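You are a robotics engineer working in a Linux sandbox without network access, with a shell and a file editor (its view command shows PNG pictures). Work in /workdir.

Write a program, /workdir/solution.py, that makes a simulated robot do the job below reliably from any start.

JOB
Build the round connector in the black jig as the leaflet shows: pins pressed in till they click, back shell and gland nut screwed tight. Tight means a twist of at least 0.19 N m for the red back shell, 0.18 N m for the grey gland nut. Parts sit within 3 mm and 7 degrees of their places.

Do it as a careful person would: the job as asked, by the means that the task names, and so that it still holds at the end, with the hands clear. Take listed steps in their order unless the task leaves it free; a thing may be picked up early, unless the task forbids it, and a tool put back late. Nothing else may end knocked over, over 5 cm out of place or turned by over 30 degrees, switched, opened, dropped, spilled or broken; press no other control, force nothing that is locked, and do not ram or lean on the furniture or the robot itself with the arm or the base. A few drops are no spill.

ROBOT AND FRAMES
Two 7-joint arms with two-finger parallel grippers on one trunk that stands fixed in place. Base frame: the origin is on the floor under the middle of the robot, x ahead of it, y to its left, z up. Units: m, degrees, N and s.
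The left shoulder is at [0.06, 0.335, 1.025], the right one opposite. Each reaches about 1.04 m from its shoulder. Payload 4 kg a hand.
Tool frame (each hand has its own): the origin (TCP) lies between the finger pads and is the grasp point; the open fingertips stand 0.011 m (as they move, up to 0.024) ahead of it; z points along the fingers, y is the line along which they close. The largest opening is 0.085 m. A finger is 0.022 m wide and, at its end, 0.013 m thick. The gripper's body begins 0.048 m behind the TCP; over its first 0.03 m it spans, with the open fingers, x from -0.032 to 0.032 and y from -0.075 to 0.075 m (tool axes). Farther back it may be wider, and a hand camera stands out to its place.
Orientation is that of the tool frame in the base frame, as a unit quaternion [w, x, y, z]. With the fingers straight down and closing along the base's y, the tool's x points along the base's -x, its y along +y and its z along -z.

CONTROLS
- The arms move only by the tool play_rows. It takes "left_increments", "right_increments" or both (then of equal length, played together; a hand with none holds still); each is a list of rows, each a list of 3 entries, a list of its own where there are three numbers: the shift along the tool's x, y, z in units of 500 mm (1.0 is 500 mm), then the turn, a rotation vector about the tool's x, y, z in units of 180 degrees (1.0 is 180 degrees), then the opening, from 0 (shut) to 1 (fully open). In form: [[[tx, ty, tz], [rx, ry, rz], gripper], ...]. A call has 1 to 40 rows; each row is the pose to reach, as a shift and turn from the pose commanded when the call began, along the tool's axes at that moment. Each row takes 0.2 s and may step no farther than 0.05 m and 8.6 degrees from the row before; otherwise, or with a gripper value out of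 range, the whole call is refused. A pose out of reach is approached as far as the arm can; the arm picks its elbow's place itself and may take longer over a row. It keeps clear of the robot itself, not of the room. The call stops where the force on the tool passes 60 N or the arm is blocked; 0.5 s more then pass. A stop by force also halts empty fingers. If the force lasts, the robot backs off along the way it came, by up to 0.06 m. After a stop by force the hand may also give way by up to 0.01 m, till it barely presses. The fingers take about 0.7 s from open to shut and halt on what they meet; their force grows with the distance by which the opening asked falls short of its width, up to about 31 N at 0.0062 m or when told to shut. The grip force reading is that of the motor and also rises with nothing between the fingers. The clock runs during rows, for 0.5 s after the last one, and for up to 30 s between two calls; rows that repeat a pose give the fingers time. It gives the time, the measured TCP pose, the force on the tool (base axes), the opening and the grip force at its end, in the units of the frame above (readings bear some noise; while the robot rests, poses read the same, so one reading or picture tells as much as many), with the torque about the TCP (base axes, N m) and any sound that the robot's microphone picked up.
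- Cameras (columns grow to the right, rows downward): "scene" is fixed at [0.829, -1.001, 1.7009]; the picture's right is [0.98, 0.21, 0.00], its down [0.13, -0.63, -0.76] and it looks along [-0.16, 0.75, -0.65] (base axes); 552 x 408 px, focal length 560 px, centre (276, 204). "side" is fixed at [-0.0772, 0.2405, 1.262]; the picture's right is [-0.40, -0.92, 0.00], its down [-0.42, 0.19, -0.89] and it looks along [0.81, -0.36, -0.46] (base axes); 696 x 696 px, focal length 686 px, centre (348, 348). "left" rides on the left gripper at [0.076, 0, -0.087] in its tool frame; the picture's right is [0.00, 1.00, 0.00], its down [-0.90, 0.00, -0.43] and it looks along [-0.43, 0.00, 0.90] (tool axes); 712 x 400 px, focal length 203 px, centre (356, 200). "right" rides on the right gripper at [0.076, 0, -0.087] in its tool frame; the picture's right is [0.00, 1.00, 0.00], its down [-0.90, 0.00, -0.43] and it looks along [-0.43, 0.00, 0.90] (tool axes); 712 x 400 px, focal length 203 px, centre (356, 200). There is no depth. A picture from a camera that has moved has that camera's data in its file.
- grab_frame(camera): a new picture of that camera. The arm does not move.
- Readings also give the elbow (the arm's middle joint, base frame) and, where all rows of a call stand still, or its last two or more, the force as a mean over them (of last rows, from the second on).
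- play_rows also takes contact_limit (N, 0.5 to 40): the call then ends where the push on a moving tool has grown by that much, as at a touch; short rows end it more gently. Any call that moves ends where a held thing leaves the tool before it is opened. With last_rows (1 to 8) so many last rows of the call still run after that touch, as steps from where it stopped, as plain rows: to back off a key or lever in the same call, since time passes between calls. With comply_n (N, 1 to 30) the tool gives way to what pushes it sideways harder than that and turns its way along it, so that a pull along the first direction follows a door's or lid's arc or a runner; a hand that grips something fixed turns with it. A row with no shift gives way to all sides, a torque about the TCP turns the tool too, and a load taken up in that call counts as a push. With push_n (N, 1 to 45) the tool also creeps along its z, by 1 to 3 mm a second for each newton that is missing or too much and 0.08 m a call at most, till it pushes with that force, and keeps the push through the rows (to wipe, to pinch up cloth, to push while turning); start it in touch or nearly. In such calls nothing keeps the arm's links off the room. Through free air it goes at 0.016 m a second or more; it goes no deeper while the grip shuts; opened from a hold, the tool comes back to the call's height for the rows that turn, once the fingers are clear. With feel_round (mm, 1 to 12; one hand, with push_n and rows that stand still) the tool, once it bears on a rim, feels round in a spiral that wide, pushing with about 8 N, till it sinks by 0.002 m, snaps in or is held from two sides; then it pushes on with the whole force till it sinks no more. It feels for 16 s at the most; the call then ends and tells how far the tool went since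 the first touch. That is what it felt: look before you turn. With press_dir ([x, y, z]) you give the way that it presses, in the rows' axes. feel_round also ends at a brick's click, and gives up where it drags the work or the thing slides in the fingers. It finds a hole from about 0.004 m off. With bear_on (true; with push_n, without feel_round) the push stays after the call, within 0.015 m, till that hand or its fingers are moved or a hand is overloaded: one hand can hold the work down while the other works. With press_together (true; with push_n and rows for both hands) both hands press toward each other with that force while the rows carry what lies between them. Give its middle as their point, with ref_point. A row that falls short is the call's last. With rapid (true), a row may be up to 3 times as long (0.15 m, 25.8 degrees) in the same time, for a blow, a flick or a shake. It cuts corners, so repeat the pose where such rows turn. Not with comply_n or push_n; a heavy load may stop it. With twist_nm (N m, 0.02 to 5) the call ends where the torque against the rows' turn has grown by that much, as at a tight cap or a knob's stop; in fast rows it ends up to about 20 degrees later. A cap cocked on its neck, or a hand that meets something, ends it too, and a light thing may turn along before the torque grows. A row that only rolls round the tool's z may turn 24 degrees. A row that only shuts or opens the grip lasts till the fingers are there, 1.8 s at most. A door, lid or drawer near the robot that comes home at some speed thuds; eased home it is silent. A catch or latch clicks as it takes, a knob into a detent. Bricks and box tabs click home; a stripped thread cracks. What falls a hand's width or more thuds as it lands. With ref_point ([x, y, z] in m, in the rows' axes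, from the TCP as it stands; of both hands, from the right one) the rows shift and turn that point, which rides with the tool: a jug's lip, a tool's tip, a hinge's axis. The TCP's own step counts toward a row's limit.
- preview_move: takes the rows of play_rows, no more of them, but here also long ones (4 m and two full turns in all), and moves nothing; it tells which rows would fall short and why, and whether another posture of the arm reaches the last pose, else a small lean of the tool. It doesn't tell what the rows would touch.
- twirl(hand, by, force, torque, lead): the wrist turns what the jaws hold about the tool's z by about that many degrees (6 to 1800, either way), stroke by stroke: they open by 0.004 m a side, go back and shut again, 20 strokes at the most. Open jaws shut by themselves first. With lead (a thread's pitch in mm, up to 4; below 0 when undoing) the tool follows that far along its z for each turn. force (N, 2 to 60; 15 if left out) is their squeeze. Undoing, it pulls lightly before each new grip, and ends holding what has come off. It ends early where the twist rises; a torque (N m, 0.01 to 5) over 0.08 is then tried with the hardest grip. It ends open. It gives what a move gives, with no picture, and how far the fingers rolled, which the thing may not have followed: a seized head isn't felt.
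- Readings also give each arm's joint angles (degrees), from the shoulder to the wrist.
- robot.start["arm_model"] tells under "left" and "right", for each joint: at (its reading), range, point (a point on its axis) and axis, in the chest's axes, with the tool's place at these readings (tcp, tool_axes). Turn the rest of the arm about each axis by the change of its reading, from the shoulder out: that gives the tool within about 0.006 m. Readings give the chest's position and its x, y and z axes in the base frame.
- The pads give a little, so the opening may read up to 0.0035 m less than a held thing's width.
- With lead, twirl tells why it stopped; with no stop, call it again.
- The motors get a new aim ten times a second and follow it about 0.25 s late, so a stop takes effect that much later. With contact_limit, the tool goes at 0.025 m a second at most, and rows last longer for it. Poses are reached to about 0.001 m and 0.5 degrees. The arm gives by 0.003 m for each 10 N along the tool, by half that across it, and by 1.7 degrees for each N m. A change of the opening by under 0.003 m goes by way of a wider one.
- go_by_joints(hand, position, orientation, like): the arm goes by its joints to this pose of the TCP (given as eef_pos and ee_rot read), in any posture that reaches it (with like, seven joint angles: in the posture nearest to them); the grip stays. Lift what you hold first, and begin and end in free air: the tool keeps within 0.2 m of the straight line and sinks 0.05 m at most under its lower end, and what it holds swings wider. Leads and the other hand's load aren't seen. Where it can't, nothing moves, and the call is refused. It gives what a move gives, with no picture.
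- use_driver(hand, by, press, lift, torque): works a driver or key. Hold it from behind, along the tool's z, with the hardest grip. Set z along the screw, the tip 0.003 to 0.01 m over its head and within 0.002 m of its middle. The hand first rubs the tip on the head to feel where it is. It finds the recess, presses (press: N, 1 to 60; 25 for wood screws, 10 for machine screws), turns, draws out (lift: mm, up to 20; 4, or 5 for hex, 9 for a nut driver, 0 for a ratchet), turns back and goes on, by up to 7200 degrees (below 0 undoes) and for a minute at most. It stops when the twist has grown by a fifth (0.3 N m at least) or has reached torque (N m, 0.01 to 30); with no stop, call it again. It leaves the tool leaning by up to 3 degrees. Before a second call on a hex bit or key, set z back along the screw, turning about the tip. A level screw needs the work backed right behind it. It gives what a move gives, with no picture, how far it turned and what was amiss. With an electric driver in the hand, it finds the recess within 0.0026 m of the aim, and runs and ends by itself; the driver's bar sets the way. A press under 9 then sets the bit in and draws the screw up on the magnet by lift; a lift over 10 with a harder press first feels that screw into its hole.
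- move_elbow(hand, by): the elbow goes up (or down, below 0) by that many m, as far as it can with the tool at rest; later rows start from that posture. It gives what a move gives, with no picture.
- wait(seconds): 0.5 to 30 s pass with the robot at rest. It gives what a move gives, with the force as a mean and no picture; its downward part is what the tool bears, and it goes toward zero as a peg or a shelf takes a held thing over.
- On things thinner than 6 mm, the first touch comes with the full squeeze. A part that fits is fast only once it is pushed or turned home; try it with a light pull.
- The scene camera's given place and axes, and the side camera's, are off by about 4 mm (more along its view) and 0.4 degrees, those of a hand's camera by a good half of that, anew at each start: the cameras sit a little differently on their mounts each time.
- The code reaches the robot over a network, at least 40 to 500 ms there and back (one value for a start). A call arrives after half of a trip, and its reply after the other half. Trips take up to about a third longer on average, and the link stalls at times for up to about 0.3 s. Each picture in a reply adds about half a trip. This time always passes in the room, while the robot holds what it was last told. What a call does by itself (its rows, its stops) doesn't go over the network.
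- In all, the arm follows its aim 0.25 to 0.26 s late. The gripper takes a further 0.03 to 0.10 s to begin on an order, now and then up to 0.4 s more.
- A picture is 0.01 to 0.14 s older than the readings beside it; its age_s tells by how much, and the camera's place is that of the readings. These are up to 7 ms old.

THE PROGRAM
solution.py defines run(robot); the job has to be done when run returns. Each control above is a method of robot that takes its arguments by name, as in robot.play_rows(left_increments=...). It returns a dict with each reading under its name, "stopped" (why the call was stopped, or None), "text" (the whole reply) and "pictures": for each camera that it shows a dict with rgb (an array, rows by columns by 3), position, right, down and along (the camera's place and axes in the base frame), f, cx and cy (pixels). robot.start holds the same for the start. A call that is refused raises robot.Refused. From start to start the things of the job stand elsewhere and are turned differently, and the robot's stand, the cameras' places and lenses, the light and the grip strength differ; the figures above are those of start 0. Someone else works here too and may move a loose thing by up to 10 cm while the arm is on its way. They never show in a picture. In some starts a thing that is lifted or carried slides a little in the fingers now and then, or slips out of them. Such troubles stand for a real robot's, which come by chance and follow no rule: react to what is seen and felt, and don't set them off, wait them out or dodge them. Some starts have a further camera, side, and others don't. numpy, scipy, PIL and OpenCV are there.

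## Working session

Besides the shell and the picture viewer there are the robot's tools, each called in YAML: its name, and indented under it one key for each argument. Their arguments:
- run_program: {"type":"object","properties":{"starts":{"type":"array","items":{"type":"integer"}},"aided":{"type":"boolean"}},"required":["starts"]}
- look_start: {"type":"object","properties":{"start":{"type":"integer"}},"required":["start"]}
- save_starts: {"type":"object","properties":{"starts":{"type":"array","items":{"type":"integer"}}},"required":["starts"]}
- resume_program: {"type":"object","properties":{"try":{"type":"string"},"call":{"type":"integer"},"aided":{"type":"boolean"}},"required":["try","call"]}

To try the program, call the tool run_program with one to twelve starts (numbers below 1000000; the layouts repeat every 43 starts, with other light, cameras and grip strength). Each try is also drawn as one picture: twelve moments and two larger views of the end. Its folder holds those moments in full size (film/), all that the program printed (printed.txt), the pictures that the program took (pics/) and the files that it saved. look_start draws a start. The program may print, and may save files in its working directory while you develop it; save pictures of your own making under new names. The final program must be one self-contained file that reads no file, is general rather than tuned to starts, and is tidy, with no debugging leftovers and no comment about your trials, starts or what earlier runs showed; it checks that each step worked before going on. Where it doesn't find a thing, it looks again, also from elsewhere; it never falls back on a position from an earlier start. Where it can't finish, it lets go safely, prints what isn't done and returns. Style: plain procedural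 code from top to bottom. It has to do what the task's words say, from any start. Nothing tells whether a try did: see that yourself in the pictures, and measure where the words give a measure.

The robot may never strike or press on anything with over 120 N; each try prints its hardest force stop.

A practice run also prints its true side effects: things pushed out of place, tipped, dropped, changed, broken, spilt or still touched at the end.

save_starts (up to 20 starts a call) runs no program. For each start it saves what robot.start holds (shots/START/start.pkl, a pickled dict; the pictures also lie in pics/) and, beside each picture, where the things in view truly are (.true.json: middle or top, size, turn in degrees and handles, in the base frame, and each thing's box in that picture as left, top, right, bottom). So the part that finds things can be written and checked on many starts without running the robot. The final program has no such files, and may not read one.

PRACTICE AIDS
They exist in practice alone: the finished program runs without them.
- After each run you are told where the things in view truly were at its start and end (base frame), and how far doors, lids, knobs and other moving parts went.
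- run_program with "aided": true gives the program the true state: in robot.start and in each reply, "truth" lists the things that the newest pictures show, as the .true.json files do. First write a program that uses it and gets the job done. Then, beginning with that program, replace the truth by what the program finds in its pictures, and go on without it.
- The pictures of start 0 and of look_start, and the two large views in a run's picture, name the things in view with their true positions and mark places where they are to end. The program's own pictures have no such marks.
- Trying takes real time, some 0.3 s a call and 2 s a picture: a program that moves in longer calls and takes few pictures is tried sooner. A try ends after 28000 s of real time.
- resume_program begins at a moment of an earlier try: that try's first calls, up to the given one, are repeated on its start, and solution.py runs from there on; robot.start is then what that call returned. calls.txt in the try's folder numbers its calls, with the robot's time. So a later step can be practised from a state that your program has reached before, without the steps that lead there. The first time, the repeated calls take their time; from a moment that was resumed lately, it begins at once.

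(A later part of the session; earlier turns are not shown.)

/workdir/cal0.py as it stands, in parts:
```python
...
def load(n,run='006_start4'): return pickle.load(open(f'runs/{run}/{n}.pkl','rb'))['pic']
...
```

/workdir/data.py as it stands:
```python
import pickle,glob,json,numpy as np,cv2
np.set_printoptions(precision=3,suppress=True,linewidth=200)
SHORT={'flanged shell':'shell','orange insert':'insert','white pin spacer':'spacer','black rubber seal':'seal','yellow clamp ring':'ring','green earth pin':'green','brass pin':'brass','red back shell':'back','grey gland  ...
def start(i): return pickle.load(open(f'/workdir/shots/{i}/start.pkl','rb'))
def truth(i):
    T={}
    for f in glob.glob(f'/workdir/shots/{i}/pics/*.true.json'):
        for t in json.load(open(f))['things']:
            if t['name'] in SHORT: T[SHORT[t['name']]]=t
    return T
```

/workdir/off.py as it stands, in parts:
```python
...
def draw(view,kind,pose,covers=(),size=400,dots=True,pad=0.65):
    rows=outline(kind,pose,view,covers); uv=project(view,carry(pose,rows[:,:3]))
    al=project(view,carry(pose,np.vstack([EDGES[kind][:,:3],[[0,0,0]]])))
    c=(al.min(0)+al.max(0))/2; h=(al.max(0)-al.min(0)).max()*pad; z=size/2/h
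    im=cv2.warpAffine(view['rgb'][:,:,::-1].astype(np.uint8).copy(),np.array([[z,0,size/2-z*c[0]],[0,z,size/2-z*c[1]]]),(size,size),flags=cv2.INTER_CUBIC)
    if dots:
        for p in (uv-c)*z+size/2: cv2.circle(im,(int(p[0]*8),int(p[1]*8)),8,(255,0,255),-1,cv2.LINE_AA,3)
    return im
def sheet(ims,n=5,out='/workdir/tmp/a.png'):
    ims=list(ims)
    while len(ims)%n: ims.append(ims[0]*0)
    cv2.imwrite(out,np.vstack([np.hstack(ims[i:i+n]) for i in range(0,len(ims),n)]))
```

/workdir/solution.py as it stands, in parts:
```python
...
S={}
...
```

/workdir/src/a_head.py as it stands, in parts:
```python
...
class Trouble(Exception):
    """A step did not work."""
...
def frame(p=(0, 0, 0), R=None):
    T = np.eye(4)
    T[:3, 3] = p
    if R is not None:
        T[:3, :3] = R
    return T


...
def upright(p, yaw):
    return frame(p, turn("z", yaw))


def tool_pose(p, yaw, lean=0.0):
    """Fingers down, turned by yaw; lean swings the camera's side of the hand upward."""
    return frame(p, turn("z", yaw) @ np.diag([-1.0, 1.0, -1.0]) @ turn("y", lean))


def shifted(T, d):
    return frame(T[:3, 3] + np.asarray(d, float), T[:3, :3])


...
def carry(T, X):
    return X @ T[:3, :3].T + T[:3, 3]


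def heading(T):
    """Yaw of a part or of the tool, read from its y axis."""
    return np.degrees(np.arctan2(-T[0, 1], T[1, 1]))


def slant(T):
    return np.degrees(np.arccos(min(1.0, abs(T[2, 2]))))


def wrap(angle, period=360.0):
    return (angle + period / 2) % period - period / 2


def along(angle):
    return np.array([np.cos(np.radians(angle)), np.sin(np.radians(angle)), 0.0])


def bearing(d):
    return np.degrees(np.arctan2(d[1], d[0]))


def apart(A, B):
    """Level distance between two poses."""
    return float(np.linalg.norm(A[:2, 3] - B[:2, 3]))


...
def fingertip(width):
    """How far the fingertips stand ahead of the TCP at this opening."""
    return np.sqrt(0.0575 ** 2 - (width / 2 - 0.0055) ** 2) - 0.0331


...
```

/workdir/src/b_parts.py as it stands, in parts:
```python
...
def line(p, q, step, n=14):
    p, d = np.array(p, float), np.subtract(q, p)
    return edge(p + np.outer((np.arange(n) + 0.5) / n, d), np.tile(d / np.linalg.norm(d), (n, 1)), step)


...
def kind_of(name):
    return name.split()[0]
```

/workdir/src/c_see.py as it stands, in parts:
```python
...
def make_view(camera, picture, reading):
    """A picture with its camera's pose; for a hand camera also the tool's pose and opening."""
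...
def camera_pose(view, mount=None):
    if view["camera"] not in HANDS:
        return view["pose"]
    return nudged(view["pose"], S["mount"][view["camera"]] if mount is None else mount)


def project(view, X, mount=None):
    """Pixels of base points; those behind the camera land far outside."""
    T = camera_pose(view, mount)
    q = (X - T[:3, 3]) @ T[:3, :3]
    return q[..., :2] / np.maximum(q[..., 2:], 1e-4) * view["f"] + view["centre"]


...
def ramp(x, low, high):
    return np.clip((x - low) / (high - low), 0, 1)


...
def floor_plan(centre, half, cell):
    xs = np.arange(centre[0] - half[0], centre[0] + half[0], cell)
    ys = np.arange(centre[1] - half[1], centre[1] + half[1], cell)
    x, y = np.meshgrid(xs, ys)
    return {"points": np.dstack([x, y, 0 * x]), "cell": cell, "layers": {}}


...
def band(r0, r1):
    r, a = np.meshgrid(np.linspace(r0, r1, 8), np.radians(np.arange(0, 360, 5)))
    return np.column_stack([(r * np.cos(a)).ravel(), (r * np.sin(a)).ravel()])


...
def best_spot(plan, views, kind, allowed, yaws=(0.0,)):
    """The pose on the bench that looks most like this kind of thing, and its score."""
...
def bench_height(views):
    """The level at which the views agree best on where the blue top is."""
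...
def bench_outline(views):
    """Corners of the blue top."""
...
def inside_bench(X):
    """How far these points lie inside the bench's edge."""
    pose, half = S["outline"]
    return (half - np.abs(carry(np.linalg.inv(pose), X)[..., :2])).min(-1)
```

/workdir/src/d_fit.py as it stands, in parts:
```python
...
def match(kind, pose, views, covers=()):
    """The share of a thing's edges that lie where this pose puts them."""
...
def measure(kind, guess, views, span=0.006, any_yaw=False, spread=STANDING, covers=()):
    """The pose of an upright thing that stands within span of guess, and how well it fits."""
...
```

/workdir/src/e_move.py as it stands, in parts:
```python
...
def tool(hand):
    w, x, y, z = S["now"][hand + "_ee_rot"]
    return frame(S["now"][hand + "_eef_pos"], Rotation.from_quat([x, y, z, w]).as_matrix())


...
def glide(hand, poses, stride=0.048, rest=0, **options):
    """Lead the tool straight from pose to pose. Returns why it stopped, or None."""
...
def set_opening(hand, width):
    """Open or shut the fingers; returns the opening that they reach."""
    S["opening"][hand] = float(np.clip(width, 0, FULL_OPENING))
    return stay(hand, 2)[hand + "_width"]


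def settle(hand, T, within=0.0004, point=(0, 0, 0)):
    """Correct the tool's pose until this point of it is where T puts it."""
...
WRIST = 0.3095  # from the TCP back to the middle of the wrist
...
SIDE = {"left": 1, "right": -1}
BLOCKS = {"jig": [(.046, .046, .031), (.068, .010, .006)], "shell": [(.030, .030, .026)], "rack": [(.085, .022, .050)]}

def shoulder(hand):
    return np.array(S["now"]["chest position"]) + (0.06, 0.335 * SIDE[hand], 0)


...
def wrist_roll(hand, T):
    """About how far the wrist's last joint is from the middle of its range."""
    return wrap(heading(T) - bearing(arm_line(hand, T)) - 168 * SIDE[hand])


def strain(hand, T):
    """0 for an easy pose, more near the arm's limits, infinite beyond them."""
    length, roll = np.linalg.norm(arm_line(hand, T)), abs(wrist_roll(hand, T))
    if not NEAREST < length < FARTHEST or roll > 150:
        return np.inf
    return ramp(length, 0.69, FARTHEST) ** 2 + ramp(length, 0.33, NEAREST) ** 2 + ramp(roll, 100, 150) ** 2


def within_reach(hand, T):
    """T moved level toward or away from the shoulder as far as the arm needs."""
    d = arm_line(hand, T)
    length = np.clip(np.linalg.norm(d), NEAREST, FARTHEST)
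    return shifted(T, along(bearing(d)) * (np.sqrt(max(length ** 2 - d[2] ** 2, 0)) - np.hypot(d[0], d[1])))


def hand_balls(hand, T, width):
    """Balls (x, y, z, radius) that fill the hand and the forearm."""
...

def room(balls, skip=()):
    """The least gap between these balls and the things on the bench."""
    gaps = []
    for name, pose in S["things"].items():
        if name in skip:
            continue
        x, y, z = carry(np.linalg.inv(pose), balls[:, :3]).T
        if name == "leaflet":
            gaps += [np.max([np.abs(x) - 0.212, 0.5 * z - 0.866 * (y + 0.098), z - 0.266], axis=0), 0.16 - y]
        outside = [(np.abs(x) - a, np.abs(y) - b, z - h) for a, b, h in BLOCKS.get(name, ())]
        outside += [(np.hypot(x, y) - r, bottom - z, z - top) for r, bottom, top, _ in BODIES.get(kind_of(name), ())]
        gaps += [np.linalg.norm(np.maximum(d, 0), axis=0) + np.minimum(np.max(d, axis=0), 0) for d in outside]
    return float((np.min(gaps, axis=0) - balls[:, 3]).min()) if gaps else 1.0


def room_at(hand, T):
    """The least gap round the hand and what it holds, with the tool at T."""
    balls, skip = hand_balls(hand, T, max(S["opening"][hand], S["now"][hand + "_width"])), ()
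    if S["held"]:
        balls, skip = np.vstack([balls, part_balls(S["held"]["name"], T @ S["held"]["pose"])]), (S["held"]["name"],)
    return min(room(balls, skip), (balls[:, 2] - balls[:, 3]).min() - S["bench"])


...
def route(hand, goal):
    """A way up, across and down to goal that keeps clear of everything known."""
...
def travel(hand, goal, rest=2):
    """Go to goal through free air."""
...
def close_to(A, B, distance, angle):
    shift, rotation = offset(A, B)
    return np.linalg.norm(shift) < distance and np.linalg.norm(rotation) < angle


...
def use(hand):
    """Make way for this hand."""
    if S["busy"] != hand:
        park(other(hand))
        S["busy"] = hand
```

```bash
cd /workdir; python - <<'EOF'
s=open('src/e_move.py').read()
old=s[s.index('def room(balls'):s.index('def room_at')]
new='''def gaps(X, skip=()):
    """How far these points are from the nearest thing on the bench."""
    found = [np.ones(X.shape[:-1])]
    for name, pose in S["things"].items():
        if name in skip:
            continue
        x, y, z = np.moveaxis(carry(np.linalg.inv(pose), X), -1, 0)
        if name == "leaflet":
            found += [np.max([np.abs(x) - 0.212, 0.5 * z - 0.866 * (y + 0.098), z - 0.266], axis=0), 0.16 - y]
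        outside = [(np.abs(x) - a, np.abs(y) - b, z - h) for a, b, h in BLOCKS.get(name, ())]
        outside += [(np.hypot(x, y) - r, bottom - z, z - top) for r, bottom, top, _ in BODIES.get(kind_of(name), ())]
        found += [np.linalg.norm(np.maximum(d, 0), axis=0) + np.minimum(np.max(d, axis=0), 0) for d in outside]
    return np.min(found, axis=0)


def room(balls, skip=()):
    return float((gaps(balls[:, :3], skip) - balls[:, 3]).min())


'''
open('src/e_move.py','w').write(s.replace(old,new))
s=open('src/c_see.py').read()
s=s.replace('''    "rack": [''','''    "brass": [("yellow", 0.062, False, band(0.0, 0.005), 1.0), ("yellow", 0.062, False, band(0.011, 0.018), -1.0)],
    "rack": [''')
open('src/c_see.py','w').write(s)
EOF
cat > src/f_find.py <<'EOF'

# ---------------------------------------------------------------- keeping track of the things

LOOSE = ("back", "insert", "spacer", "ring", "shell", "nut", "seal")
RACKED = {"earth": 0.0, "brass 1": -0.068, "brass 2": -0.034, "brass 3": 0.034, "brass 4": 0.068}  # along the rack
IN_RACK = {"earth": 0.004, "brass": 0.007}  # height of a racked pin's foot


def covers(name):
    """The things near enough to hide a part of this one."""
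    return [(kind_of(other), pose) for other, pose in S["things"].items()
            if other != name and kind_of(other) in BODIES and apart(pose, S["things"][name]) < 0.1]


def seek(name, views, near=None, radius=0.5, yaws=(0.0,), cell=0.0025):
    """The free spot on the bench that looks most like this thing, and its score."""
    centre = (S["outline"][0] if near is None else near)[:2, 3]
    plan = floor_plan(centre, [radius + 0.09] * 2, cell)
    X = plan["points"] + (S["bench"] + 0.005) * UP
    allowed = (inside_bench(X) > 0) & (np.linalg.norm(X[..., :2] - centre, axis=-1) < radius)
    allowed &= gaps(X, (name, "rack") if name in RACKED else (name,) + tuple(RACKED)) > 0.008
    return best_spot(plan, views, kind_of(name), allowed, yaws)


def find_rack(views):
    """The rack with its pins, by the green one in its middle."""
    for name in ("rack",) + tuple(RACKED):
        S["things"].pop(name, None)
    earth = seek("earth", views)[0]
    rack = seek("rack", views, earth, 0.004, range(0, 180, 2))[0]
    S["things"]["rack"] = rack = frame(earth[:3, 3], rack[:3, :3])
    for name, x in RACKED.items():
        S["things"][name] = rack @ frame((x, 0, IN_RACK[kind_of(name)]))


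def survey(views):
    """Find everything on the bench, roughly."""
    S["outline"] = bench_outline(views)
    jig = S["things"].get("jig")
    S["things"] = {}
    S["things"]["leaflet"] = seek("leaflet", views, yaws=range(-180, 1, 3), cell=0.005)[0]
    S["things"]["jig"] = seek("jig", views)[0] if jig is None else jig
    find_rack(views)
    for name in LOOSE:
        S["things"][name] = seek(name, views)[0]


def over(hand, target, height, yaw, lean=0.0):
    """The tool's pose with its camera aimed at this point, the TCP that high above it."""
    T = tool_pose((0, 0, 0), yaw, lean)
    eye = (T @ CAMERA)[:3]
    ray = eye[:, 2] - 0.15 * eye[:, 1]
    return within_reach(hand, shifted(T, target - eye[:, 3] + ray * (height + eye[2, 3]) / ray[2]))


def calibrate(hand):
    """Look at the jig from several sides: this fixes its pose, the bench's height and the camera's seat."""
    use(hand)
    views, loose = [], (0.01, 0.01, 0.02, 0.01, 0.01, 10)
    first = 1 if wrist_roll(hand, tool(hand)) > 0 else -1
    for roll, height, lean in ((120, 0.11, 0), (100, 0.05, 0), (10, 0.05, 0), (0, 0.05, 30), (-100, 0.05, 0)):
        top = S["things"]["jig"][:3, 3] + 0.03 * UP
        yaw = bearing(top - shoulder(hand)) + 168 * SIDE[hand] + first * roll
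        poses = [over(hand, top, height + extra, yaw, lean) for extra in (0, 0.02, 0.04, 0.07, 0.11)]
        travel(hand, next((T for T in poses if room_at(hand, T) > 0.025), poses[-1]))
        views.append(snap(hand))
        if len(views) == 1:
            jig = seek("jig", views, S["things"]["jig"], 0.04)[0]
            jig = max((measure("jig", shifted(jig, dz * UP), views, any_yaw=True, spread=loose)
                       for dz in (-0.01, 0, 0.01)), key=lambda entry: entry[1])[0]
        jig, quality = fit("jig", jig, views, loose, mount=len(views) > 1, reaches=(8, 6, 4, 3, 2, 1.5, 1.5))
        S["things"]["jig"], S["bench"] = jig, jig[2, 3]
    if quality < 0.6:
        raise Trouble("the jig could not be measured")
    return views


def look_for(name, view):
    """Measure a part in this view, at its last place or near it. Tells whether it was found."""
    kind, last = kind_of(name), S["things"][name]
    for radius in (0.015, 0.13):
        spot, score = seek(name, [view], last, radius, cell=0.0015)
        S["things"][name] = spot = frame(np.r_[spot[:2, 3], last[2, 3]], last[:3, :3])
        pose, quality = measure(kind, spot, [view], any_yaw=True, covers=covers(name))
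        if quality > 0.5 and score > 0.25:
            S["things"][name] = pose
            return True
    S["things"][name] = last
    return False
EOF
cat > src/g_hand.py <<'EOF'

# ---------------------------------------------------------------- picking up

# The width where the fingers grip, and the height of the fingertips above the foot.
GRIPS = {"shell": (.050, .028), "insert": (.045, .016), "earth": (.011, .054), "brass": (.010, .051),
         "spacer": (.045, .0025), "back": (.059, .025), "seal": (.022, .014), "ring": (.030, .0025), "nut": (.041, .006)}
# What a part goes on, how far its foot ends above that thing's foot, and how far above that it can first touch.
SEATS = {"shell": ("jig", .004, .028), "insert": ("shell", .026, .012), "earth": ("insert", -.020, .046),
         "brass": ("insert", -.017, .043), "spacer": ("insert", .026, .020), "back": ("shell", .026, .050),
         "seal": ("back", .064, .012), "ring": ("back", .076, .010), "nut": ("back", .064, .024)}
PIN_HOLES = {"earth": 0, "brass 1": 1, "brass 2": 2, "brass 3": 3, "brass 4": 4}
SCREWED = {"back": 0.19, "nut": 0.18}  # the least twist
SPARE = 0.014  # of the opening over a part's width


def height_of(kind):
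    return max(top for _, _, top, _ in BODIES[kind])


def seat_of(name):
    """Where a part is to end, by the measured poses of what is built."""
    base, height, _ = SEATS[kind_of(name)]
    below = S["things"][base] if base == "jig" or base in S["built"] else seat_of(base)
    return upright(below[:3, 3], heading(below)) @ frame(HOLES[PIN_HOLES.get(name, 0)] * (name in PIN_HOLES) + height * UP)


def grasp_pose(kind, part, yaw, lean):
    """The tool's pose for a standing part; a leaning finger takes it with its lowest corner."""
    width, low = GRIPS[kind]
    T = tool_pose((0, 0, 0), yaw, lean)
    corner = part[:3, 3] + low * UP + along(yaw) * 0.011 * (1 - lean / 55)
    return shifted(T, corner - carry(T, np.array([-0.011, 0, fingertip(width)])))


def trouble_at(hand, T, rise, width, skip):
    """How awkward it is to come down to T from that high above it."""
    cost = max(strain(hand, T), strain(hand, shifted(T, rise * UP)))
    if cost < np.inf:
        gap = min(room(hand_balls(hand, shifted(T, k * rise * UP), width), skip) for k in (0, 1))
        cost += 2 * ramp(gap, 0.022, 0.004) ** 2 + 2000 * max(0, 0.004 - gap)
    return cost


def roll_between(hand, A, B):
    return abs(wrist_roll(hand, A) - wrist_roll(hand, B)) / 360


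def best_place(hand, name, held, start):
    """The cost and the tool's pose of the best way to seat a part that is held like this."""
    kind = kind_of(name)
    seat, back = seat_of(name), np.linalg.inv(held)
    skip = set(S["built"]) | {name, "jig"}
    options = [(np.inf, None)]
    for yaw in range(0, 360, PERIOD.get(kind, 15)):
        T = seat @ upright((0, 0, 0), yaw) @ back
        cost = trouble_at(hand, T, SEATS[kind][2] + 0.005, GRIPS[kind][0] + SPARE, skip)
        options.append((cost + roll_between(hand, start, T), T))
    return min(options, key=lambda option: option[0])


def ready_height(name):
    """How far above its grasp the hand takes the last look at a part."""
    kind = kind_of(name)
    return 0.055 if name in RACKED and "rack" in S["things"] else height_of(kind) - GRIPS[kind][1] + 0.025


def grasps(hand, name, part, leans):
    """The ways to take a standing part, cheapest first."""
    kind = kind_of(name)
    options = []
    for lean in leans:
        for yaw in range(0, 360, 15):
            T = grasp_pose(kind, part, yaw, lean)
            cost = trouble_at(hand, T, ready_height(name), GRIPS[kind][0] + SPARE, (name,))
            if cost < np.inf and not (kind == "insert" and abs(wrap(yaw - heading(part), 180)) < 45):
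                options.append((cost + lean / 25 + roll_between(hand, tool(hand), T), T))
    return sorted(options, key=lambda option: option[0])


def direct_grasp(name, part):
    """The cost and the pose of the best grasp from which the building hand can seat this part."""
    hand, kind = S["builder"], kind_of(name)
    best = (np.inf, None)
    for cost, T in grasps(hand, name, part, (0, 8, 16) if name in RACKED else (0,)):
        if cost < best[0]:
            cost += best_place(hand, name, np.linalg.inv(T) @ part, T)[0]
            best = min(best, (cost, T), key=lambda option: option[0])
    return best


def choose_grasp(name):
    """Hand and pose for taking a part, and whether it has to be brought nearer first."""
    part = S["things"][name]
    cost, T = direct_grasp(name, part)
    options = [(cost, S["builder"], T, False)]
    if cost > 3.0 and name in LOOSE:
        for hand in HANDS:
            options += [(3.0 + cost + (hand != S["builder"]), hand, T, True)
                        for cost, T in grasps(hand, name, part, range(0, 51, 10))[:1]]
    cost, hand, T, fetch = min(options, key=lambda option: option[0])
    if cost == np.inf:
        raise Trouble("the %s is out of reach" % name)
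    return hand, T, fetch


def lower(hand, T, limit):
    """Go to T slowly, and stop at a touch. Tells whether something was touched."""
    return bool(glide(hand, [T], stride=0.005, contact_limit=limit))


def rise(hand, height, stride=0.02):
    glide(hand, [shifted(tool(hand), height * UP)], stride=stride, rest=1)


def holding(hand, name):
    return -0.005 < S["now"][hand + "_width"] - GRIPS[kind_of(name)][0] < 0.003


def approach(name):
    """Bring a hand over the part, looking and choosing afresh until it stands right."""
    for attempt in range(5):
        hand, T, fetch = choose_grasp(name)
        ready = shifted(T, ready_height(name) * UP)
        if attempt and seen and hand == S["busy"] and close_to(tool(hand), ready, 0.03, 50 if attempt > 1 else 20):
            return hand, T, fetch
        use(hand)
        S["opening"][hand] = max(GRIPS[kind_of(name)][0] + SPARE, 0.05)
        travel(hand, ready)
        view = snap(hand)
        seen = look_for(name, view)
        if not seen:
            raise Trouble("the %s is not where it was" % name)
    raise Trouble("no steady sight of the %s" % name)


def pick(hand, name, T):
    """Take a part that has just been measured, and lift it."""
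    kind, part = kind_of(name), S["things"][name]
    S["opening"][hand] = GRIPS[kind][0] + SPARE
    above = shifted(T, (height_of(kind) - GRIPS[kind][1] + 0.006) * UP)
    glide(hand, [shifted(T, ready_height(name) * UP), above], stride=0.025, rest=1)
    settle(hand, above, 0.001)
    if lower(hand, T, 5) and tool(hand)[2, 3] - T[2, 3] > 0.002:
        rise(hand, ready_height(name))
        raise Trouble("the fingers met something beside the %s" % name)
    settle(hand, T, 0.0005)
    set_opening(hand, 0)
    if not holding(hand, name):
        set_opening(hand, GRIPS[kind][0] + SPARE)
        rise(hand, ready_height(name))
        raise Trouble("the fingers missed the %s" % name)
    back = np.linalg.inv(tool(hand))
    pose = back @ part
    pivot = back @ upright(part[:3, 3] + (GRIPS[kind][1] + 0.005) * UP, heading(tool(hand)))
    centred = (0, -pivot[1, 3], 0)
    S["held"] = {"name": name, "hand": hand, "pose": shifted(pose, centred), "pivot": shifted(pivot, centred)}
    rise(hand, 0.055 if name in RACKED else 0.02)


GRIPPED = (0.001, 0.0003, 0.001, 0.3, 1.0, 1.0)
SLID = (0.006, 0.0005, 0.006, 1.0, 10, 5)


def look_at_held():
    """Measure the held part's pose in the hand."""
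    held = S["held"]
    hand, kind = held["hand"], kind_of(held["name"])
    if not holding(hand, held["name"]):
        raise Trouble("the %s slipped out of the fingers" % held["name"])
    view = snap(hand)
    guess, pivot = view["tool"] @ held["pose"], view["tool"] @ held["pivot"]
    spin = 1.0 if kind in PERIOD else 0.001
    pose, quality = fit(kind, guess, [view], GRIPPED[:5] + (GRIPPED[5] * spin,), pivot)
    held["pose"] = np.linalg.inv(view["tool"]) @ pose
    return quality


def let_go(hand, clear):
    """Open the fingers and draw them up by that much."""
    name = S["held"]["name"]
    S["things"][name] = tool(hand) @ S["held"]["pose"]
    S["held"] = None
    set_opening(hand, GRIPS[kind_of(name)][0] + SPARE)
    rise(hand, clear)


def set_down_nearer(hand, name):
    """Stand the held part on a free spot where the building hand can take it upright."""
    kind, back = kind_of(name), np.linalg.inv(S["held"]["pose"])
    X = floor_plan(S["outline"][0][:2, 3], (0.5, 0.5), 0.02)["points"].reshape(-1, 3) + S["bench"] * UP
    gap = np.minimum(gaps(X + 0.005 * UP, (name,)), inside_bench(X) - 0.02) - GRIPS[kind][0] / 2
    span = np.linalg.norm(X + (WRIST + 0.05) * UP - shoulder(S["builder"]), axis=1)
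    costs = (4 * ramp(gap, 0.07, 0.0) ** 2 + 40 * np.maximum(0, np.abs(span - 0.51) - 0.15)
             + np.linalg.norm(X - S["things"]["jig"][:3, 3], axis=1) + np.linalg.norm(X - tool(hand)[:3, 3], axis=1))
    best = (np.inf, None)
    for k in np.argsort(costs):
        if gap[k] > 0.01 and costs[k] < best[0]:
            for yaw in range(0, 360, 15):
                T = upright(X[k], yaw) @ back
                cost = costs[k] + trouble_at(hand, T, ready_height(name), GRIPS[kind][0] + SPARE, (name,))
                best = min(best, (cost + roll_between(hand, tool(hand), T), T), key=lambda option: option[0])
    if best[1] is None:
        raise Trouble("there is no free spot for the %s" % name)
    travel(hand, shifted(best[1], 0.012 * UP))
    lower(hand, shifted(best[1], -0.012 * UP), 3)
    let_go(hand, ready_height(name))
    part = S["things"][name]
    S["things"][name] = upright(np.r_[part[:2, 3], S["bench"]], heading(part))


def take(name):
    """Get the part into the building hand."""
    for _ in range(3):
        hand, T, fetch = approach(name)
        pick(hand, name, T)
        look_at_held()
        if not fetch:
            return
        set_down_nearer(hand, name)
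    raise Trouble("the %s could not be brought within reach" % name)
EOF
cat > src/h_job.py <<'EOF'

# ---------------------------------------------------------------- the job

def line_up(hand, name):
    """Carry the held part to just above its seat. Returns the tool's pose with the part seated."""
    kind = kind_of(name)
    above = (SEATS[kind][2] + 0.004) * UP
    for attempt in range(2):
        T = best_place(hand, name, S["held"]["pose"], tool(hand))[1]
        if T is None:
            raise Trouble("the %s cannot be turned to its seat" % name)
        if attempt == 0:
            travel(hand, shifted(T, above + 0.008 * UP))
            look_at_held()
    glide(hand, [shifted(T, above)], stride=0.01, rest=1)
    settle(hand, shifted(T, above), point=S["held"]["pose"][:3, 3])
    return T


def choose_builder():
    def cost(hand):
        seat = S["things"]["jig"][:3, 3]
        spans = [np.linalg.norm(p + WRIST * UP - shoulder(hand)) for p in (seat + 0.06 * UP, seat + 0.18 * UP)]
        spans += [np.linalg.norm(S["things"][name][:3, 3] + (WRIST + 0.1) * UP - shoulder(hand)) for name in RACKED]
        loose = [np.linalg.norm(S["things"][name][:3, 3] + (WRIST + 0.05) * UP - shoulder(hand)) for name in LOOSE]
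        beyond = np.maximum(0, np.abs(np.array(spans + loose) - 0.5) - 0.19)
        return beyond @ ([400] * 2 + [40] * 5 + [10] * 7) + 0.1 * spans[0]
    return min(HANDS, key=cost)


def begin(robot):
    S.update(robot=robot, now=robot.start, things={}, built=[], held=None, busy=None,
             opening={hand: FULL_OPENING for hand in HANDS},
             offsets={hand: [] for hand in HANDS}, mount={hand: np.zeros(6) for hand in HANDS})
    views = [make_view(camera, picture, robot.start) for camera, picture in robot.start["pictures"].items()]
    S["bench"] = bench_height(views)
    survey(views)
    S["builder"] = choose_builder()
    survey(views + calibrate(S["builder"]))
EOF
cat > dev_hooks.py <<'EOF'


# ================= development hooks
import pickle, base64, time, traceback, zlib
np.set_printoptions(precision=2, suppress=True, linewidth=200)
D = {"calls": 0, "truth": {}, "n": 0, "views": []}
SHORT={'flanged shell':'shell','orange insert':'insert','white pin spacer':'spacer','black rubber seal':'seal','yellow clamp ring':'ring','green earth pin':'earth','brass pin':'brass','red back shell':'back','grey gland nut':'nut','pin rack':'rack','leaflet':'leaflet'}
def ps(T): return f"({T[0,3]*1e3:.1f} {T[1,3]*1e3:.1f} {T[2,3]*1e3:.1f} y{heading(T):.1f} t{slant(T):.1f})"
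def log(*a): print(f"[{D['calls']} {S['now']['time_s']:.0f}s]", *a)
def tr(kind):
    return [({k: v for k, v in t.items() if k not in ('name', 'box', 'size', 'box_px')}) for t in D["truth"].get(kind, [])]
_ask = ask
def ask(control, **arguments):
    D["calls"] += 1
    r = _ask(control, **arguments)
    if r.get("truth"):
        seen = {}
        for t in r["truth"]: seen.setdefault(SHORT.get(t["name"], t["name"]), []).append(t)
        D["truth"].update(seen)
    extra = {k: v for k, v in r.items() if not k.startswith(("left", "right", "chest")) and k not in ("text", "pictures", "truth", "time_s") and v}
    if extra:
        h = S.get("busy") or "right"
        log(control, {k: str(v)[:70 if k == 'stopped' and 'as much as' in str(v) else 400] for k, v in extra.items()}, r.get(h + "_contact_force"), "w", r.get(h + "_width"))
    return r
_snap = snap
def snap(camera):
    v = _snap(camera)
    D["n"] += 1
    keep = {k: v[k] for k in v if k != "rgb" and k != "clear"}
    keep.update(rgb=v["rgb"].astype(np.uint8), clear=v["clear"].astype(np.uint8))
    pickle.dump({"view": keep, "S": state(), "truth": D["truth"]}, open(f"v{D['calls']:04d}.pkl", "wb"))
    return v
def state(): return {k: v for k, v in S.items() if k != "robot" and k != "now"} | {"now": {k: v for k, v in S["now"].items() if k != "pictures"}}
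def checkpoint(tag):
    pickle.dump(state(), open(f"state_{D['calls']:04d}_{tag.replace(' ','')}.pkl", "wb")); log("checkpoint", tag)
def spy(name, after):
    f = globals()[name]
    def g(*a, **k):
        r = f(*a, **k)
        try: after(r, *a, **k)
        except Exception: traceback.print_exc()
        return r
    globals()[name] = g
spy("look_for", lambda r, name, *a, **k: log("look_for", name, r, ps(S["things"][name]), "q", round(D.get("q", 0), 2)))
spy("measure", lambda r, *a, **k: D.update(q=r[1]))
spy("choose_grasp", lambda r, name: log("choose", name, r[0], ps(r[1]), r[2]))
spy("look_at_held", lambda r: log("held", S["held"]["name"], "q", r and round(r, 2), S["held"]["pose"][:3, 3] * 1000, "axis", np.degrees(S["held"]["pose"][:2, 2]), "w", S["now"][S["held"]["hand"] + "_width"]))
spy("pick", lambda r, hand, name, T: log("picked", name, S["held"]["pose"][:3, 3] * 1000, "axis", np.degrees(S["held"]["pose"][:2, 2])))
spy("calibrate", lambda r, hand: log("calibrated", hand, ps(S["things"]["jig"]), S["mount"][hand] * 1000, round(match("jig", S["things"]["jig"], r), 2)))
spy("survey", lambda r, v: log("survey", S["bench"], {k: ps(p) for k, p in S["things"].items() if not k.startswith("brass")}))
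def resume(robot):
    S.update(pickle.loads(zlib.decompress(base64.b64decode(STATE)))); S.update(robot=robot, now=robot.start); D["calls"] = CALL
EOF
cat > build.py <<'EOF'
"""build.py [exp.py [statefile]] : final if no args"""
import sys,glob,base64,zlib,re
code=''.join(open(f).read()+'\n' for f in sorted(glob.glob('/workdir/src/[a-z]_*.py'))).rstrip()+'\n'
if len(sys.argv)>1:
    code+=open('/workdir/dev_hooks.py').read()
    if len(sys.argv)>2:
        code+=f"\nSTATE={base64.b64encode(zlib.compress(open(sys.argv[2],'rb').read())).decode()!r}\nCALL={int(re.findall(r'state_([0-9]+)',sys.argv[2])[0])}\n"
    code+='\n'+open(sys.argv[1]).read()
compile(code,'solution.py','exec')
open('/workdir/solution.py','w').write(code)
EOF
cat > exp.py <<'EOF'
def run(robot):
    begin(robot)
    hand=S['builder']
    for name in ('shell','insert','earth'):
        checkpoint(name)
        take(name)
        T=line_up(hand,name)
        checkpoint(name+'_lined')
        lower(hand,shifted(T,(0.012 if name=='earth' else -0.015)*UP),8)
        part=tool(hand)@S['held']['pose']; log('stop at',ps(part),'seat',ps(seat_of(name)))
        let_go(hand,0.035)
        v=snap(hand)
        p,q=measure(kind_of(name),S['things'][name],[v],0.003,spread=PERCHED,covers=covers(name)); log('measured',ps(p),q,tr(name))
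        S['things'][name]=p; S['built'].append(name)
    checkpoint('end')
EOF
python build.py exp.py
cat > t.py <<'EOF'
from off import *
from data import start,truth
for i in (4,0,3):
    s=start(i)
    S.update(now=s, things={}, built=[], held=None, busy=None,opening={hand: FULL_OPENING for hand in HANDS},offsets={hand: [] for hand in HANDS}, mount={hand: np.zeros(6) for hand in HANDS})
    t=time.time()
    views=[make_view(c,p,s) for c,p in s['pictures'].items()]
    S['bench']=bench_height(views); survey(views); S['builder']=choose_builder(); print(i,S['builder'],time.time()-t)
    T=truth(i)
    for k in LOOSE+('earth',):
        t=time.time(); h,G,f=choose_grasp(k)
        print(k,ps(S['things'][k]),list(T['green' if k=='earth' else k].values())[1],h,ps(G),f,round(time.time()-t,1),end=' '); t=time.time()
        print(len(route(h,shifted(G,0.04*UP))),round(time.time()-t,1))
EOF
python t.py
```

```text
4 right 11.828055381774902
back (780.00 -322.50 745.00 yaw -0.0 tilt 0.0) [0.774, -0.322, 0.778] right (778.94 -323.56 790.77 yaw -135.0 tilt 10.0) True 0.4 20 0.1
insert (460.00 -75.00 745.00 yaw -0.0 tilt 0.0) [0.459, -0.075, 0.753] right (460.00 -75.00 782.83 yaw -45.0 tilt 0.0) False 0.1 8 0.0
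spacer (517.50 -170.00 745.00 yaw -0.0 tilt 0.0) [0.517, -0.167, 0.746] right (517.50 -170.00 769.33 yaw -105.0 tilt 0.0) False 0.2 16 0.0
ring (610.00 -210.00 745.00 yaw -0.0 tilt 0.0) [0.612, -0.212, 0.746] right (610.00 -210.00 771.11 yaw -60.0 tilt 0.0) False 0.4 10 0.0
shell (707.50 -62.50 745.00 yaw -0.0 tilt 0.0) [0.7, -0.061, 0.759] right (707.50 -62.50 793.99 yaw -30.0 tilt 0.0) False 0.1 9 0.0
nut (787.50 -147.50 745.00 yaw -0.0 tilt 0.0) [0.786, -0.143, 0.753] right (785.72 -148.53 774.98 yaw -150.0 tilt 10.0) True 0.5 22 0.0
seal (700.00 -207.50 745.00 yaw -0.0 tilt 0.0) [0.695, -0.208, 0.751] right (700.00 -207.50 783.14 yaw -60.0 tilt 0.0) False 0.2 10 0.0
earth (497.50 57.50 749.00 yaw 164.0 tilt 0.0) [0.5, 0.056, 0.777] right (497.50 57.50 827.40 yaw -30.0 tilt 0.0) False 0.6 9 0.0
0 right 11.803669214248657
back (943.75 -183.75 745.00 yaw -0.0 tilt 0.0) [0.947, -0.182, 0.778] right (937.10 -185.53 791.74 yaw -165.0 tilt 40.0) True 0.1 24 0.1
insert (708.75 -161.25 745.00 yaw -0.0 tilt 0.0) [0.717, -0.161, 0.753] right (708.75 -161.25 782.83 yaw -45.0 tilt 0.0) False 0.1 10 0.0
spacer (711.25 83.75 745.00 yaw -0.0 tilt 0.0) [0.716, 0.086, 0.746] right (709.19 80.17 771.78 yaw -120.0 tilt 20.0) True 0.6 18 0.0
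ring (861.25 -276.25 745.00 yaw -0.0 tilt 0.0) [0.865, -0.263, 0.746] right (856.67 -277.48 773.45 yaw -165.0 tilt 20.0) True 0.2 24 0.0
shell (591.25 1.25 745.00 yaw -0.0 tilt 0.0) [0.592, 0.006, 0.759] right (591.25 1.25 793.99 yaw -30.0 tilt 0.0) False 0.1 9 0.0
nut (768.75 -81.25 745.00 yaw -0.0 tilt 0.0) [0.775, -0.077, 0.753] right (766.76 -80.72 774.98 yaw 165.0 tilt 10.0) True 0.4 28 0.1
seal (596.25 -126.25 745.00 yaw -0.0 tilt 0.0) [0.602, -0.126, 0.751] right (596.25 -126.25 783.14 yaw -45.0 tilt 0.0) False 0.6 8 0.0
earth (478.75 101.25 749.00 yaw 164.0 tilt 0.0) [0.485, 0.104, 0.777] right (480.10 99.90 828.69 yaw -45.0 tilt 8.0) False 0.8 10 0.0
3 right 10.882087707519531
back (495.00 -467.50 745.00 yaw -0.0 tilt 0.0) [0.496, -0.465, 0.778] right (495.00 -467.50 789.15 yaw 75.0 tilt 0.0) False 0.2 12 0.0
insert (327.50 -107.50 745.00 yaw -0.0 tilt 0.0) [0.33, -0.105, 0.753] right (327.50 -107.50 782.83 yaw 135.0 tilt 0.0) False 0.1 20 0.1
spacer (450.00 -570.00 745.00 yaw -0.0 tilt 0.0) [0.453, -0.569, 0.746] right (450.00 -570.00 769.33 yaw 60.0 tilt 0.0) False 0.2 10 0.0
ring (510.00 -310.00 745.00 yaw -0.0 tilt 0.0) [0.511, -0.309, 0.746] right (510.00 -310.00 771.11 yaw -165.0 tilt 0.0) False 0.3 27 0.1
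shell (585.00 -110.00 745.00 yaw -0.0 tilt 0.0) [0.585, -0.111, 0.759] right (585.00 -110.00 793.99 yaw 120.0 tilt 0.0) False 0.2 18 0.1
nut (362.50 -480.00 745.00 yaw -0.0 tilt 0.0) [0.363, -0.48, 0.753] right (362.50 -480.00 773.41 yaw 60.0 tilt 0.0) False 0.3 10 0.0
seal (297.50 -250.00 745.00 yaw -0.0 tilt 0.0) [0.298, -0.247, 0.751] left (297.50 -250.00 783.14 yaw -0.0 tilt 0.0) True 1.0 11 0.0
earth (440.00 -160.00 749.00 yaw 94.0 tilt 0.0) [0.441, -0.156, 0.777] right (440.00 -160.00 827.40 yaw 120.0 tilt 0.0) False 0.7 18 0.1
```

run_program:
  starts: [4]
  aided: true

```text
start 4: the program ran to its end; ended at 164 s after 78 calls; force stops 0; side effects: none; picture: runs/008_start4/film.png
truly, at the start (base frame, m): flanged shell middle [0.7, -0.061, 0.759], turned 9.0 degrees; orange insert middle [0.459, -0.075, 0.753], turned 151.0 degrees; white pin spacer middle [0.517, -0.167, 0.746], turned 125.0 degrees; black rubber seal middle [0.695, -0.208, 0.751], turned -112.0 degrees; yellow clamp ring middle [0.612, -0.212, 0.746], turned 95.0 degrees; green earth pin middle [0.5, 0.056, 0.777], turned -15.0 degrees; brass pin middle [0.434, 0.073, 0.778], turned -15.0 degrees; brass pin middle [0.467, 0.064, 0.778], turned -15.0 degrees; brass pin middle [0.533, 0.047, 0.778], turned -15.0 degrees; brass pin middle [0.566, 0.038, 0.778], turned -15.0 degrees; red back shell middle [0.774, -0.322, 0.778], turned 61.0 degrees; grey gland nut middle [0.786, -0.143, 0.753], turned -115.0 degrees; pin rack middle [0.5, 0.056, 0.765], turned -15.0 degrees; leaflet middle [0.797, 0.065, 0.873], turned -45.0 degrees
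truly, at the end (base frame, m): flanged shell middle [0.608, -0.099, 0.763], turned -45.0 degrees; orange insert middle [0.609, -0.097, 0.783], turned -45.0 degrees; white pin spacer middle [0.517, -0.167, 0.746], turned 125.0 degrees; black rubber seal middle [0.695, -0.208, 0.751], turned -112.0 degrees; yellow clamp ring middle [0.612, -0.212, 0.746], turned 95.0 degrees; green earth pin middle [0.618, -0.088, 0.784], turned -26.0 degrees; brass pin middle [0.434, 0.073, 0.778], turned -15.0 degrees; brass pin middle [0.467, 0.064, 0.778], turned -15.0 degrees; brass pin middle [0.533, 0.047, 0.778], turned -15.0 degrees; brass pin middle [0.566, 0.038, 0.778], turned -15.0 degrees; red back shell middle [0.774, -0.322, 0.778], turned 61.0 degrees; grey gland nut middle [0.786, -0.143, 0.753], turned -115.0 degrees; pin rack middle [0.5, 0.056, 0.765], turned -15.0 degrees; leaflet middle [0.797, 0.065, 0.873], turned -45.0 degrees; door middle [0.334, 0.829, 0.999], turned to 0.0 degrees (shut 0.0, open 100.0); door lever middle [0.538, 0.625, 1.021], turned to -0.0 degrees (shut 0.0, open 40.0)
truly, parts that move: door turns from 0 (shut) to 100 (open) degrees: 0 at the start, 0 to 0 on the way, 0 at the end; door lever turns from 0 (shut) to 40 (open) degrees: -0 at the start, -0 to -0 on the way, -0 at the end
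 -0.53] w 0.05
[30 86s] checkpoint shell_lined
[31 88s] play_rows {'stopped': 'stopped in row 9 (right hand): the force on the tool changed by as muc', 'stopped in row 9 (right hand)': "the force on the tool changed by as much as was asked; the commanded pose now lies on the row's line, as far along as the tool got"} [-3.2, 0.2, 1.2] w 0.05
[31 88s] stop at (608.2 -98.4 742.7 y-45.0 t0.3) seat (608.0 -98.9 743.3 y-44.9 t0.0)
[34 92s] measured (607.4 -97.8 740.7 y-44.9 t1.1) 0.6172420427067198 [{'centre': [0.609, -0.099, 0.763], 'yaw': -45.0, 'tilt': 0, 'foot_top_z': [0.744, 0.782]}]
[34 92s] checkpoint insert
[34 92s] choose insert right (460.0 -75.0 777.1 y-135.0 t0.0) False
[36 96s] look_for insert True (459.6 -74.0 739.3 y150.5 t0.0) q 0.8
[36 96s] choose insert right (459.6 -74.0 777.1 y-75.0 t0.0) False
[38 101s] look_for insert True (459.6 -73.9 739.3 y150.8 t0.0) q 0.83
[38 101s] choose insert right (459.6 -73.9 777.1 y-75.0 t0.0) False
[47 115s] picked insert [-0.19  0.05 38.01] axis [ 0.18 -0.14]
[48 115s] held insert q 0.78 [-0.5  -0.08 37.72] axis [ 0.83 -0.18] w 0.0452
[51 123s] held insert q 0.84 [-0.49 -0.03 37.69] axis [ 1.08 -0.16] w 0.0452
[54 128s] checkpoint insert_lined
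[55 130s] play_rows {'stopped': 'stopped in row 6 (right hand): the force on the tool changed by as muc', 'stopped in row 6 (right hand)': "the force on the tool changed by as much as was asked; the commanded pose now lies on the row's line, as far along as the tool got"} [0.4, 0.0, 0.6] w 0.0452
[55 130s] stop at (607.3 -98.5 769.5 y-44.7 t0.1) seat (607.4 -97.8 766.7 y-44.9 t0.0)
[58 133s] measured (607.5 -98.7 770.1 y-44.7 t0.8) 0.8983764642765336 [{'centre': [0.608, -0.098, 0.783], 'yaw': -45.0, 'tilt': 0, 'foot_top_z': [0.77, 0.796]}]
[58 133s] checkpoint earth
[58 133s] choose earth right (500.0 55.0 821.7 y135.0 t0.0) False
[60 137s] look_for earth True (499.9 55.3 743.3 y166.0 t0.0) q 0.55
[60 137s] choose earth right (499.9 55.3 821.7 y135.0 t0.0) False
[66 147s] picked earth [ 0.51  0.39 78.41] axis [-0.28 -0.38]
[67 147s] held earth q 0.08 [ 0.6  0.4 78.5] axis [-0.23 -0.38] w 0.0115
[69 151s] held earth q 0.13 [ 0.84  0.37 78.72] axis [-0.15 -0.36] w 0.0115
[74 158s] checkpoint earth_lined
[75 160s] stop at (618.2 -88.8 761.5 y150.2 t0.3) seat (617.7 -88.4 750.1 y-44.7 t0.0)
[78 163s] measured (619.5 -92.5 759.1 y150.2 t0.8) 0.6006948028792871 [{'centre': [0.618, -0.088, 0.784], 'yaw': -26.0, 'tilt': 0, 'foot_top_z': [0.751, 0.817]}]
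[78 163s] checkpoint end
```

```bash
cd /workdir; head -n 22 runs/008_start4/printed.txt | cut -c1-700; ls runs/008_start4; cat >> off.py <<'EOF'
def lv(run,n):
    d=pickle.load(open(glob.glob(f'/workdir/runs/{run:03d}_*/v{n:04d}.pkl')[0] if isinstance(run,int) else glob.glob(f'/workdir/runs/{run}/v{n:04d}.pkl')[0],'rb'))
    S.clear(); S.update(d['S']); v=d['view']; v['rgb']=v['rgb'].astype(np.float32); v['clear']=v['clear'].astype(np.float32); v['truth']=d['truth']; return v
def crop(view,uv,h,size=400):
    z=size/2/h
    return cv2.warpAffine(view['rgb'][:,:,::-1].astype(np.uint8).copy(),np.array([[z,0,size/2-z*uv[0]],[0,z,size/2-z*uv[1]]]),(size,size),flags=cv2.INTER_CUBIC)
EOF
cat > t.py <<'EOF'
from off import *
O=[]
for n,name in [(23,'shell'),(26,'shell'),(34,'shell'),(51,'insert'),(58,'insert'),(60,'earth'),(67,'earth'),(69,'earth'),(78,'earth')]:
    try: v=lv(8,n)
    except Exception as e: print(n,e); continue
    p=v['tool']@S['held']['pose'] if S['held'] else S['things'][name]
    O.append(draw(v,name,p,pad=0.8 if name!='earth' else 1.0))
sheet(O,4)
EOF
python t.py
```

```text
[0 0s] survey 0.7450000000000001 {'leaflet': '(800.0 52.5 745.0 y-45.0 t0.0)', 'jig': '(607.5 -102.5 745.0 y-0.0 t0.0)', 'rack': '(497.5 57.5 745.0 y164.0 t0.0)', 'earth': '(497.5 57.5 749.0 y164.0 t0.0)', 'back': '(780.0 -322.5 745.0 y-0.0 t0.0)', 'insert': '(460.0 -75.0 745.0 y-0.0 t0.0)', 'spacer': '(517.5 -170.0 745.0 y-0.0 t0.0)', 'ring': '(610.0 -210.0 745.0 y-0.0 t0.0)', 'shell': '(707.5 -62.5 745.0 y-0.0 t0.0)', 'nut': '(787.5 -147.5 745.0 y-0.0 t0.0)', 'seal': '(700.0 -207.5 745.0 y-0.0 t0.0)'}
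[11 39s] calibrated right (608.0 -98.9 739.3 y-44.9 t0.0) [-0.15 -0.61  2.12  1.87 -0.8  -2.28] 0.94
[11 39s] survey 0.7392910808056837 {'leaflet': '(800.0 55.0 739.3 y-45.0 t0.0)', 'jig': '(608.0 -98.9 739.3 y-44.9 t0.0)', 'rack': '(500.0 55.0 739.3 y166.0 t0.0)', 'earth': '(500.0 55.0 743.3 y166.0 t0.0)', 'back': '(777.5 -322.5 739.3 y-0.0 t0.0)', 'insert': '(460.0 -75.0 739.3 y-0.0 t0.0)', 'spacer': '(517.5 -167.5 739.3 y-0.0 t0.0)', 'ring': '(612.5 -212.5 739.3 y-0.0 t0.0)', 'shell': '(702.5 -60.0 739.3 y-0.0 t0.0)', 'nut': '(790.0 -142.5 739.3 y-0.0 t0.0)', 'seal': '(697.5 -207.5 739.3 y-0.0 t0.0)'}
[11 39s] checkpoint shell
[11 39s] choose shell right (702.5 -60.0 788.3 y-165.0 t0.0) False
[13 60s] look_for shell True (699.8 -60.6 739.3 y9.3 t0.0) q 0.67
[13 60s] choose shell right (699.8 -60.6 788.3 y-165.0 t0.0) False
[22 75s] picked shell [ 0.26  0.27 49.81] axis [-0.05 -0.47]
[23 75s] held shell q 0.65 [-0.28  0.26 49.57] axis [-0.24 -0.49] w 0.05
[25 79s] held shell q 0.75 [ 0.14  0.25 50.34] axis [-1.23 -0.53] w 0.05
[30 86s] checkpoint shell_lined
[31 88s] play_rows {'stopped': 'stopped in row 9 (right hand): the force on the tool changed by as muc', 'stopped in row 9 (right hand)': "the force on the tool changed by as much as was asked; the commanded pose now lies on the row's line, as far along as the tool got"} [-3.2, 0.2, 1.2] w 0.05
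[31 88s] stop at (608.2 -98.4 742.7 y-45.0 t0.3) seat (608.0 -98.9 743.3 y-44.9 t0.0)
[34 92s] measured (607.4 -97.8 740.7 y-44.9 t1.1) 0.6172420427067198 [{'centre': [0.609, -0.099, 0.763], 'yaw': -45.0, 'tilt': 0, 'foot_top_z': [0.744, 0.782]}]
[34 92s] checkpoint insert
[34 92s] choose insert right (460.0 -75.0 777.1 y-135.0 t0.0) False
[36 96s] look_for insert True (459.6 -74.0 739.3 y150.5 t0.0) q 0.8
[36 96s] choose insert right (459.6 -74.0 777.1 y-75.0 t0.0) False
[38 101s] look_for insert True (459.6 -73.9 739.3 y150.8 t0.0) q 0.83
[38 101s] choose insert right (459.6 -73.9 777.1 y-75.0 t0.0) False
[47 115s] picked insert [-0.19  0.05 38.01] axis [ 0.18 -0.14]
[48 115s] held insert q 0.78 [-0.5  -0.08 37.72] axis [ 0.83 -0.18] w 0.0452
calls.txt
film
film.png
pics
printed.txt
solution.py
state_0011_shell.pkl
state_0030_shell_lined.pkl
state_0034_insert.pkl
state_0054_insert_lined.pkl
state_0058_earth.pkl
state_0074_earth_lined.pkl
state_0078_end.pkl
v0003.pkl
v0005.pkl
v0007.pkl
v0009.pkl
v0011.pkl
v0013.pkl
v0023.pkl
v0025.pkl
v0034.pkl
v0036.pkl
v0038.pkl
v0048.pkl
v0051.pkl
v0058.pkl
v0060.pkl
v0067.pkl
v0069.pkl
v0078.pkl
26 list index out of range
```

View /workdir/tmp/a.png

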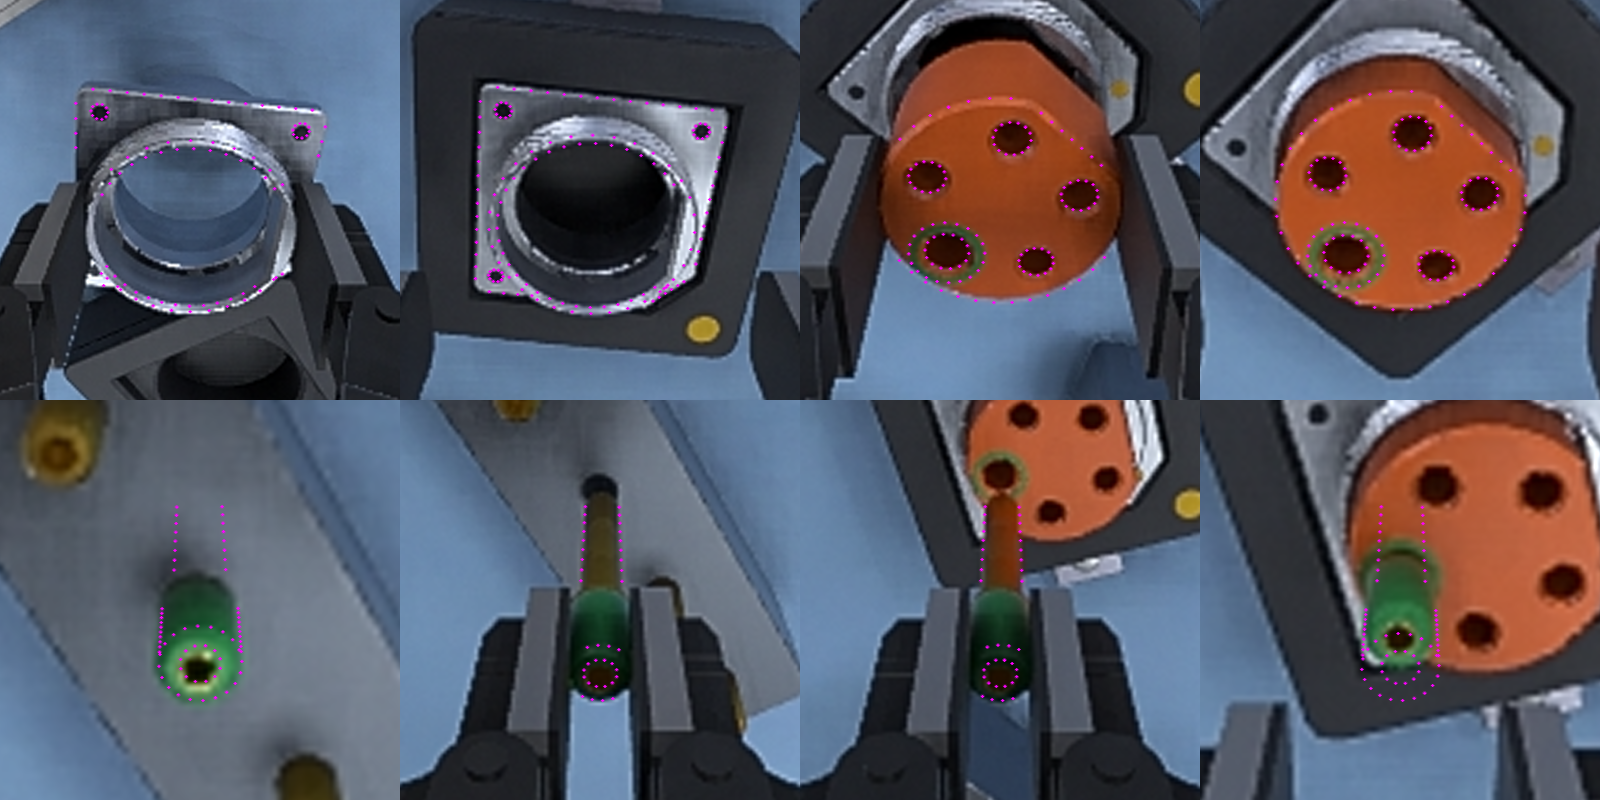

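```bash
cd /workdir; cat >> off.py <<'EOF'
def side(view,pose,half=0.016,z0=-0.008,z1=0.075,res=0.0001,gain=1.0):
    eye=carry(np.linalg.inv(pose),camera_pose(view)[:3,3]); u=along(bearing(eye)+90)
    a,z=np.meshgrid(np.arange(-half,half,res),np.arange(z1,z0,-res))
    im=cv2.remap(view['rgb'],*np.moveaxis(project(view,carry(pose,a[...,None]*u+z[...,None]*UP)).astype(np.float32),-1,0),cv2.INTER_CUBIC)
    im=np.clip(im*gain,0,255)[:,:,::-1].astype(np.uint8).copy()
    for k in range(int(np.ceil(z0*200)),int(z1*200)+1):
        y=int((z1-k/200)/res); cv2.line(im,(0,y),(25,y),(0,255,255),1); cv2.putText(im,str(k*5),(27,y+4),0,0.4,(0,255,255))
    for k in range(-15,16,5):
        x=int((k/1e3+half)/res); cv2.line(im,(x,0),(x,15),(0,255,255),1)
    return im
EOF
cat > t.py <<'EOF'
from off import *
O=[]
for n in (67,69):
    v=lv(8,n); O.append(side(v,v['tool']@S['held']['pose'],gain=1.4))
v=lv(8,78); O.append(side(v,upright((.6177,-.0884,.7503),0)))
v=lv(8,60); O.append(side(v,S['things']['earth']))
O.append(side(v,S['things']['brass 2']))
sheet(O,5)
EOF
python t.py
```

```text
(no output)
```

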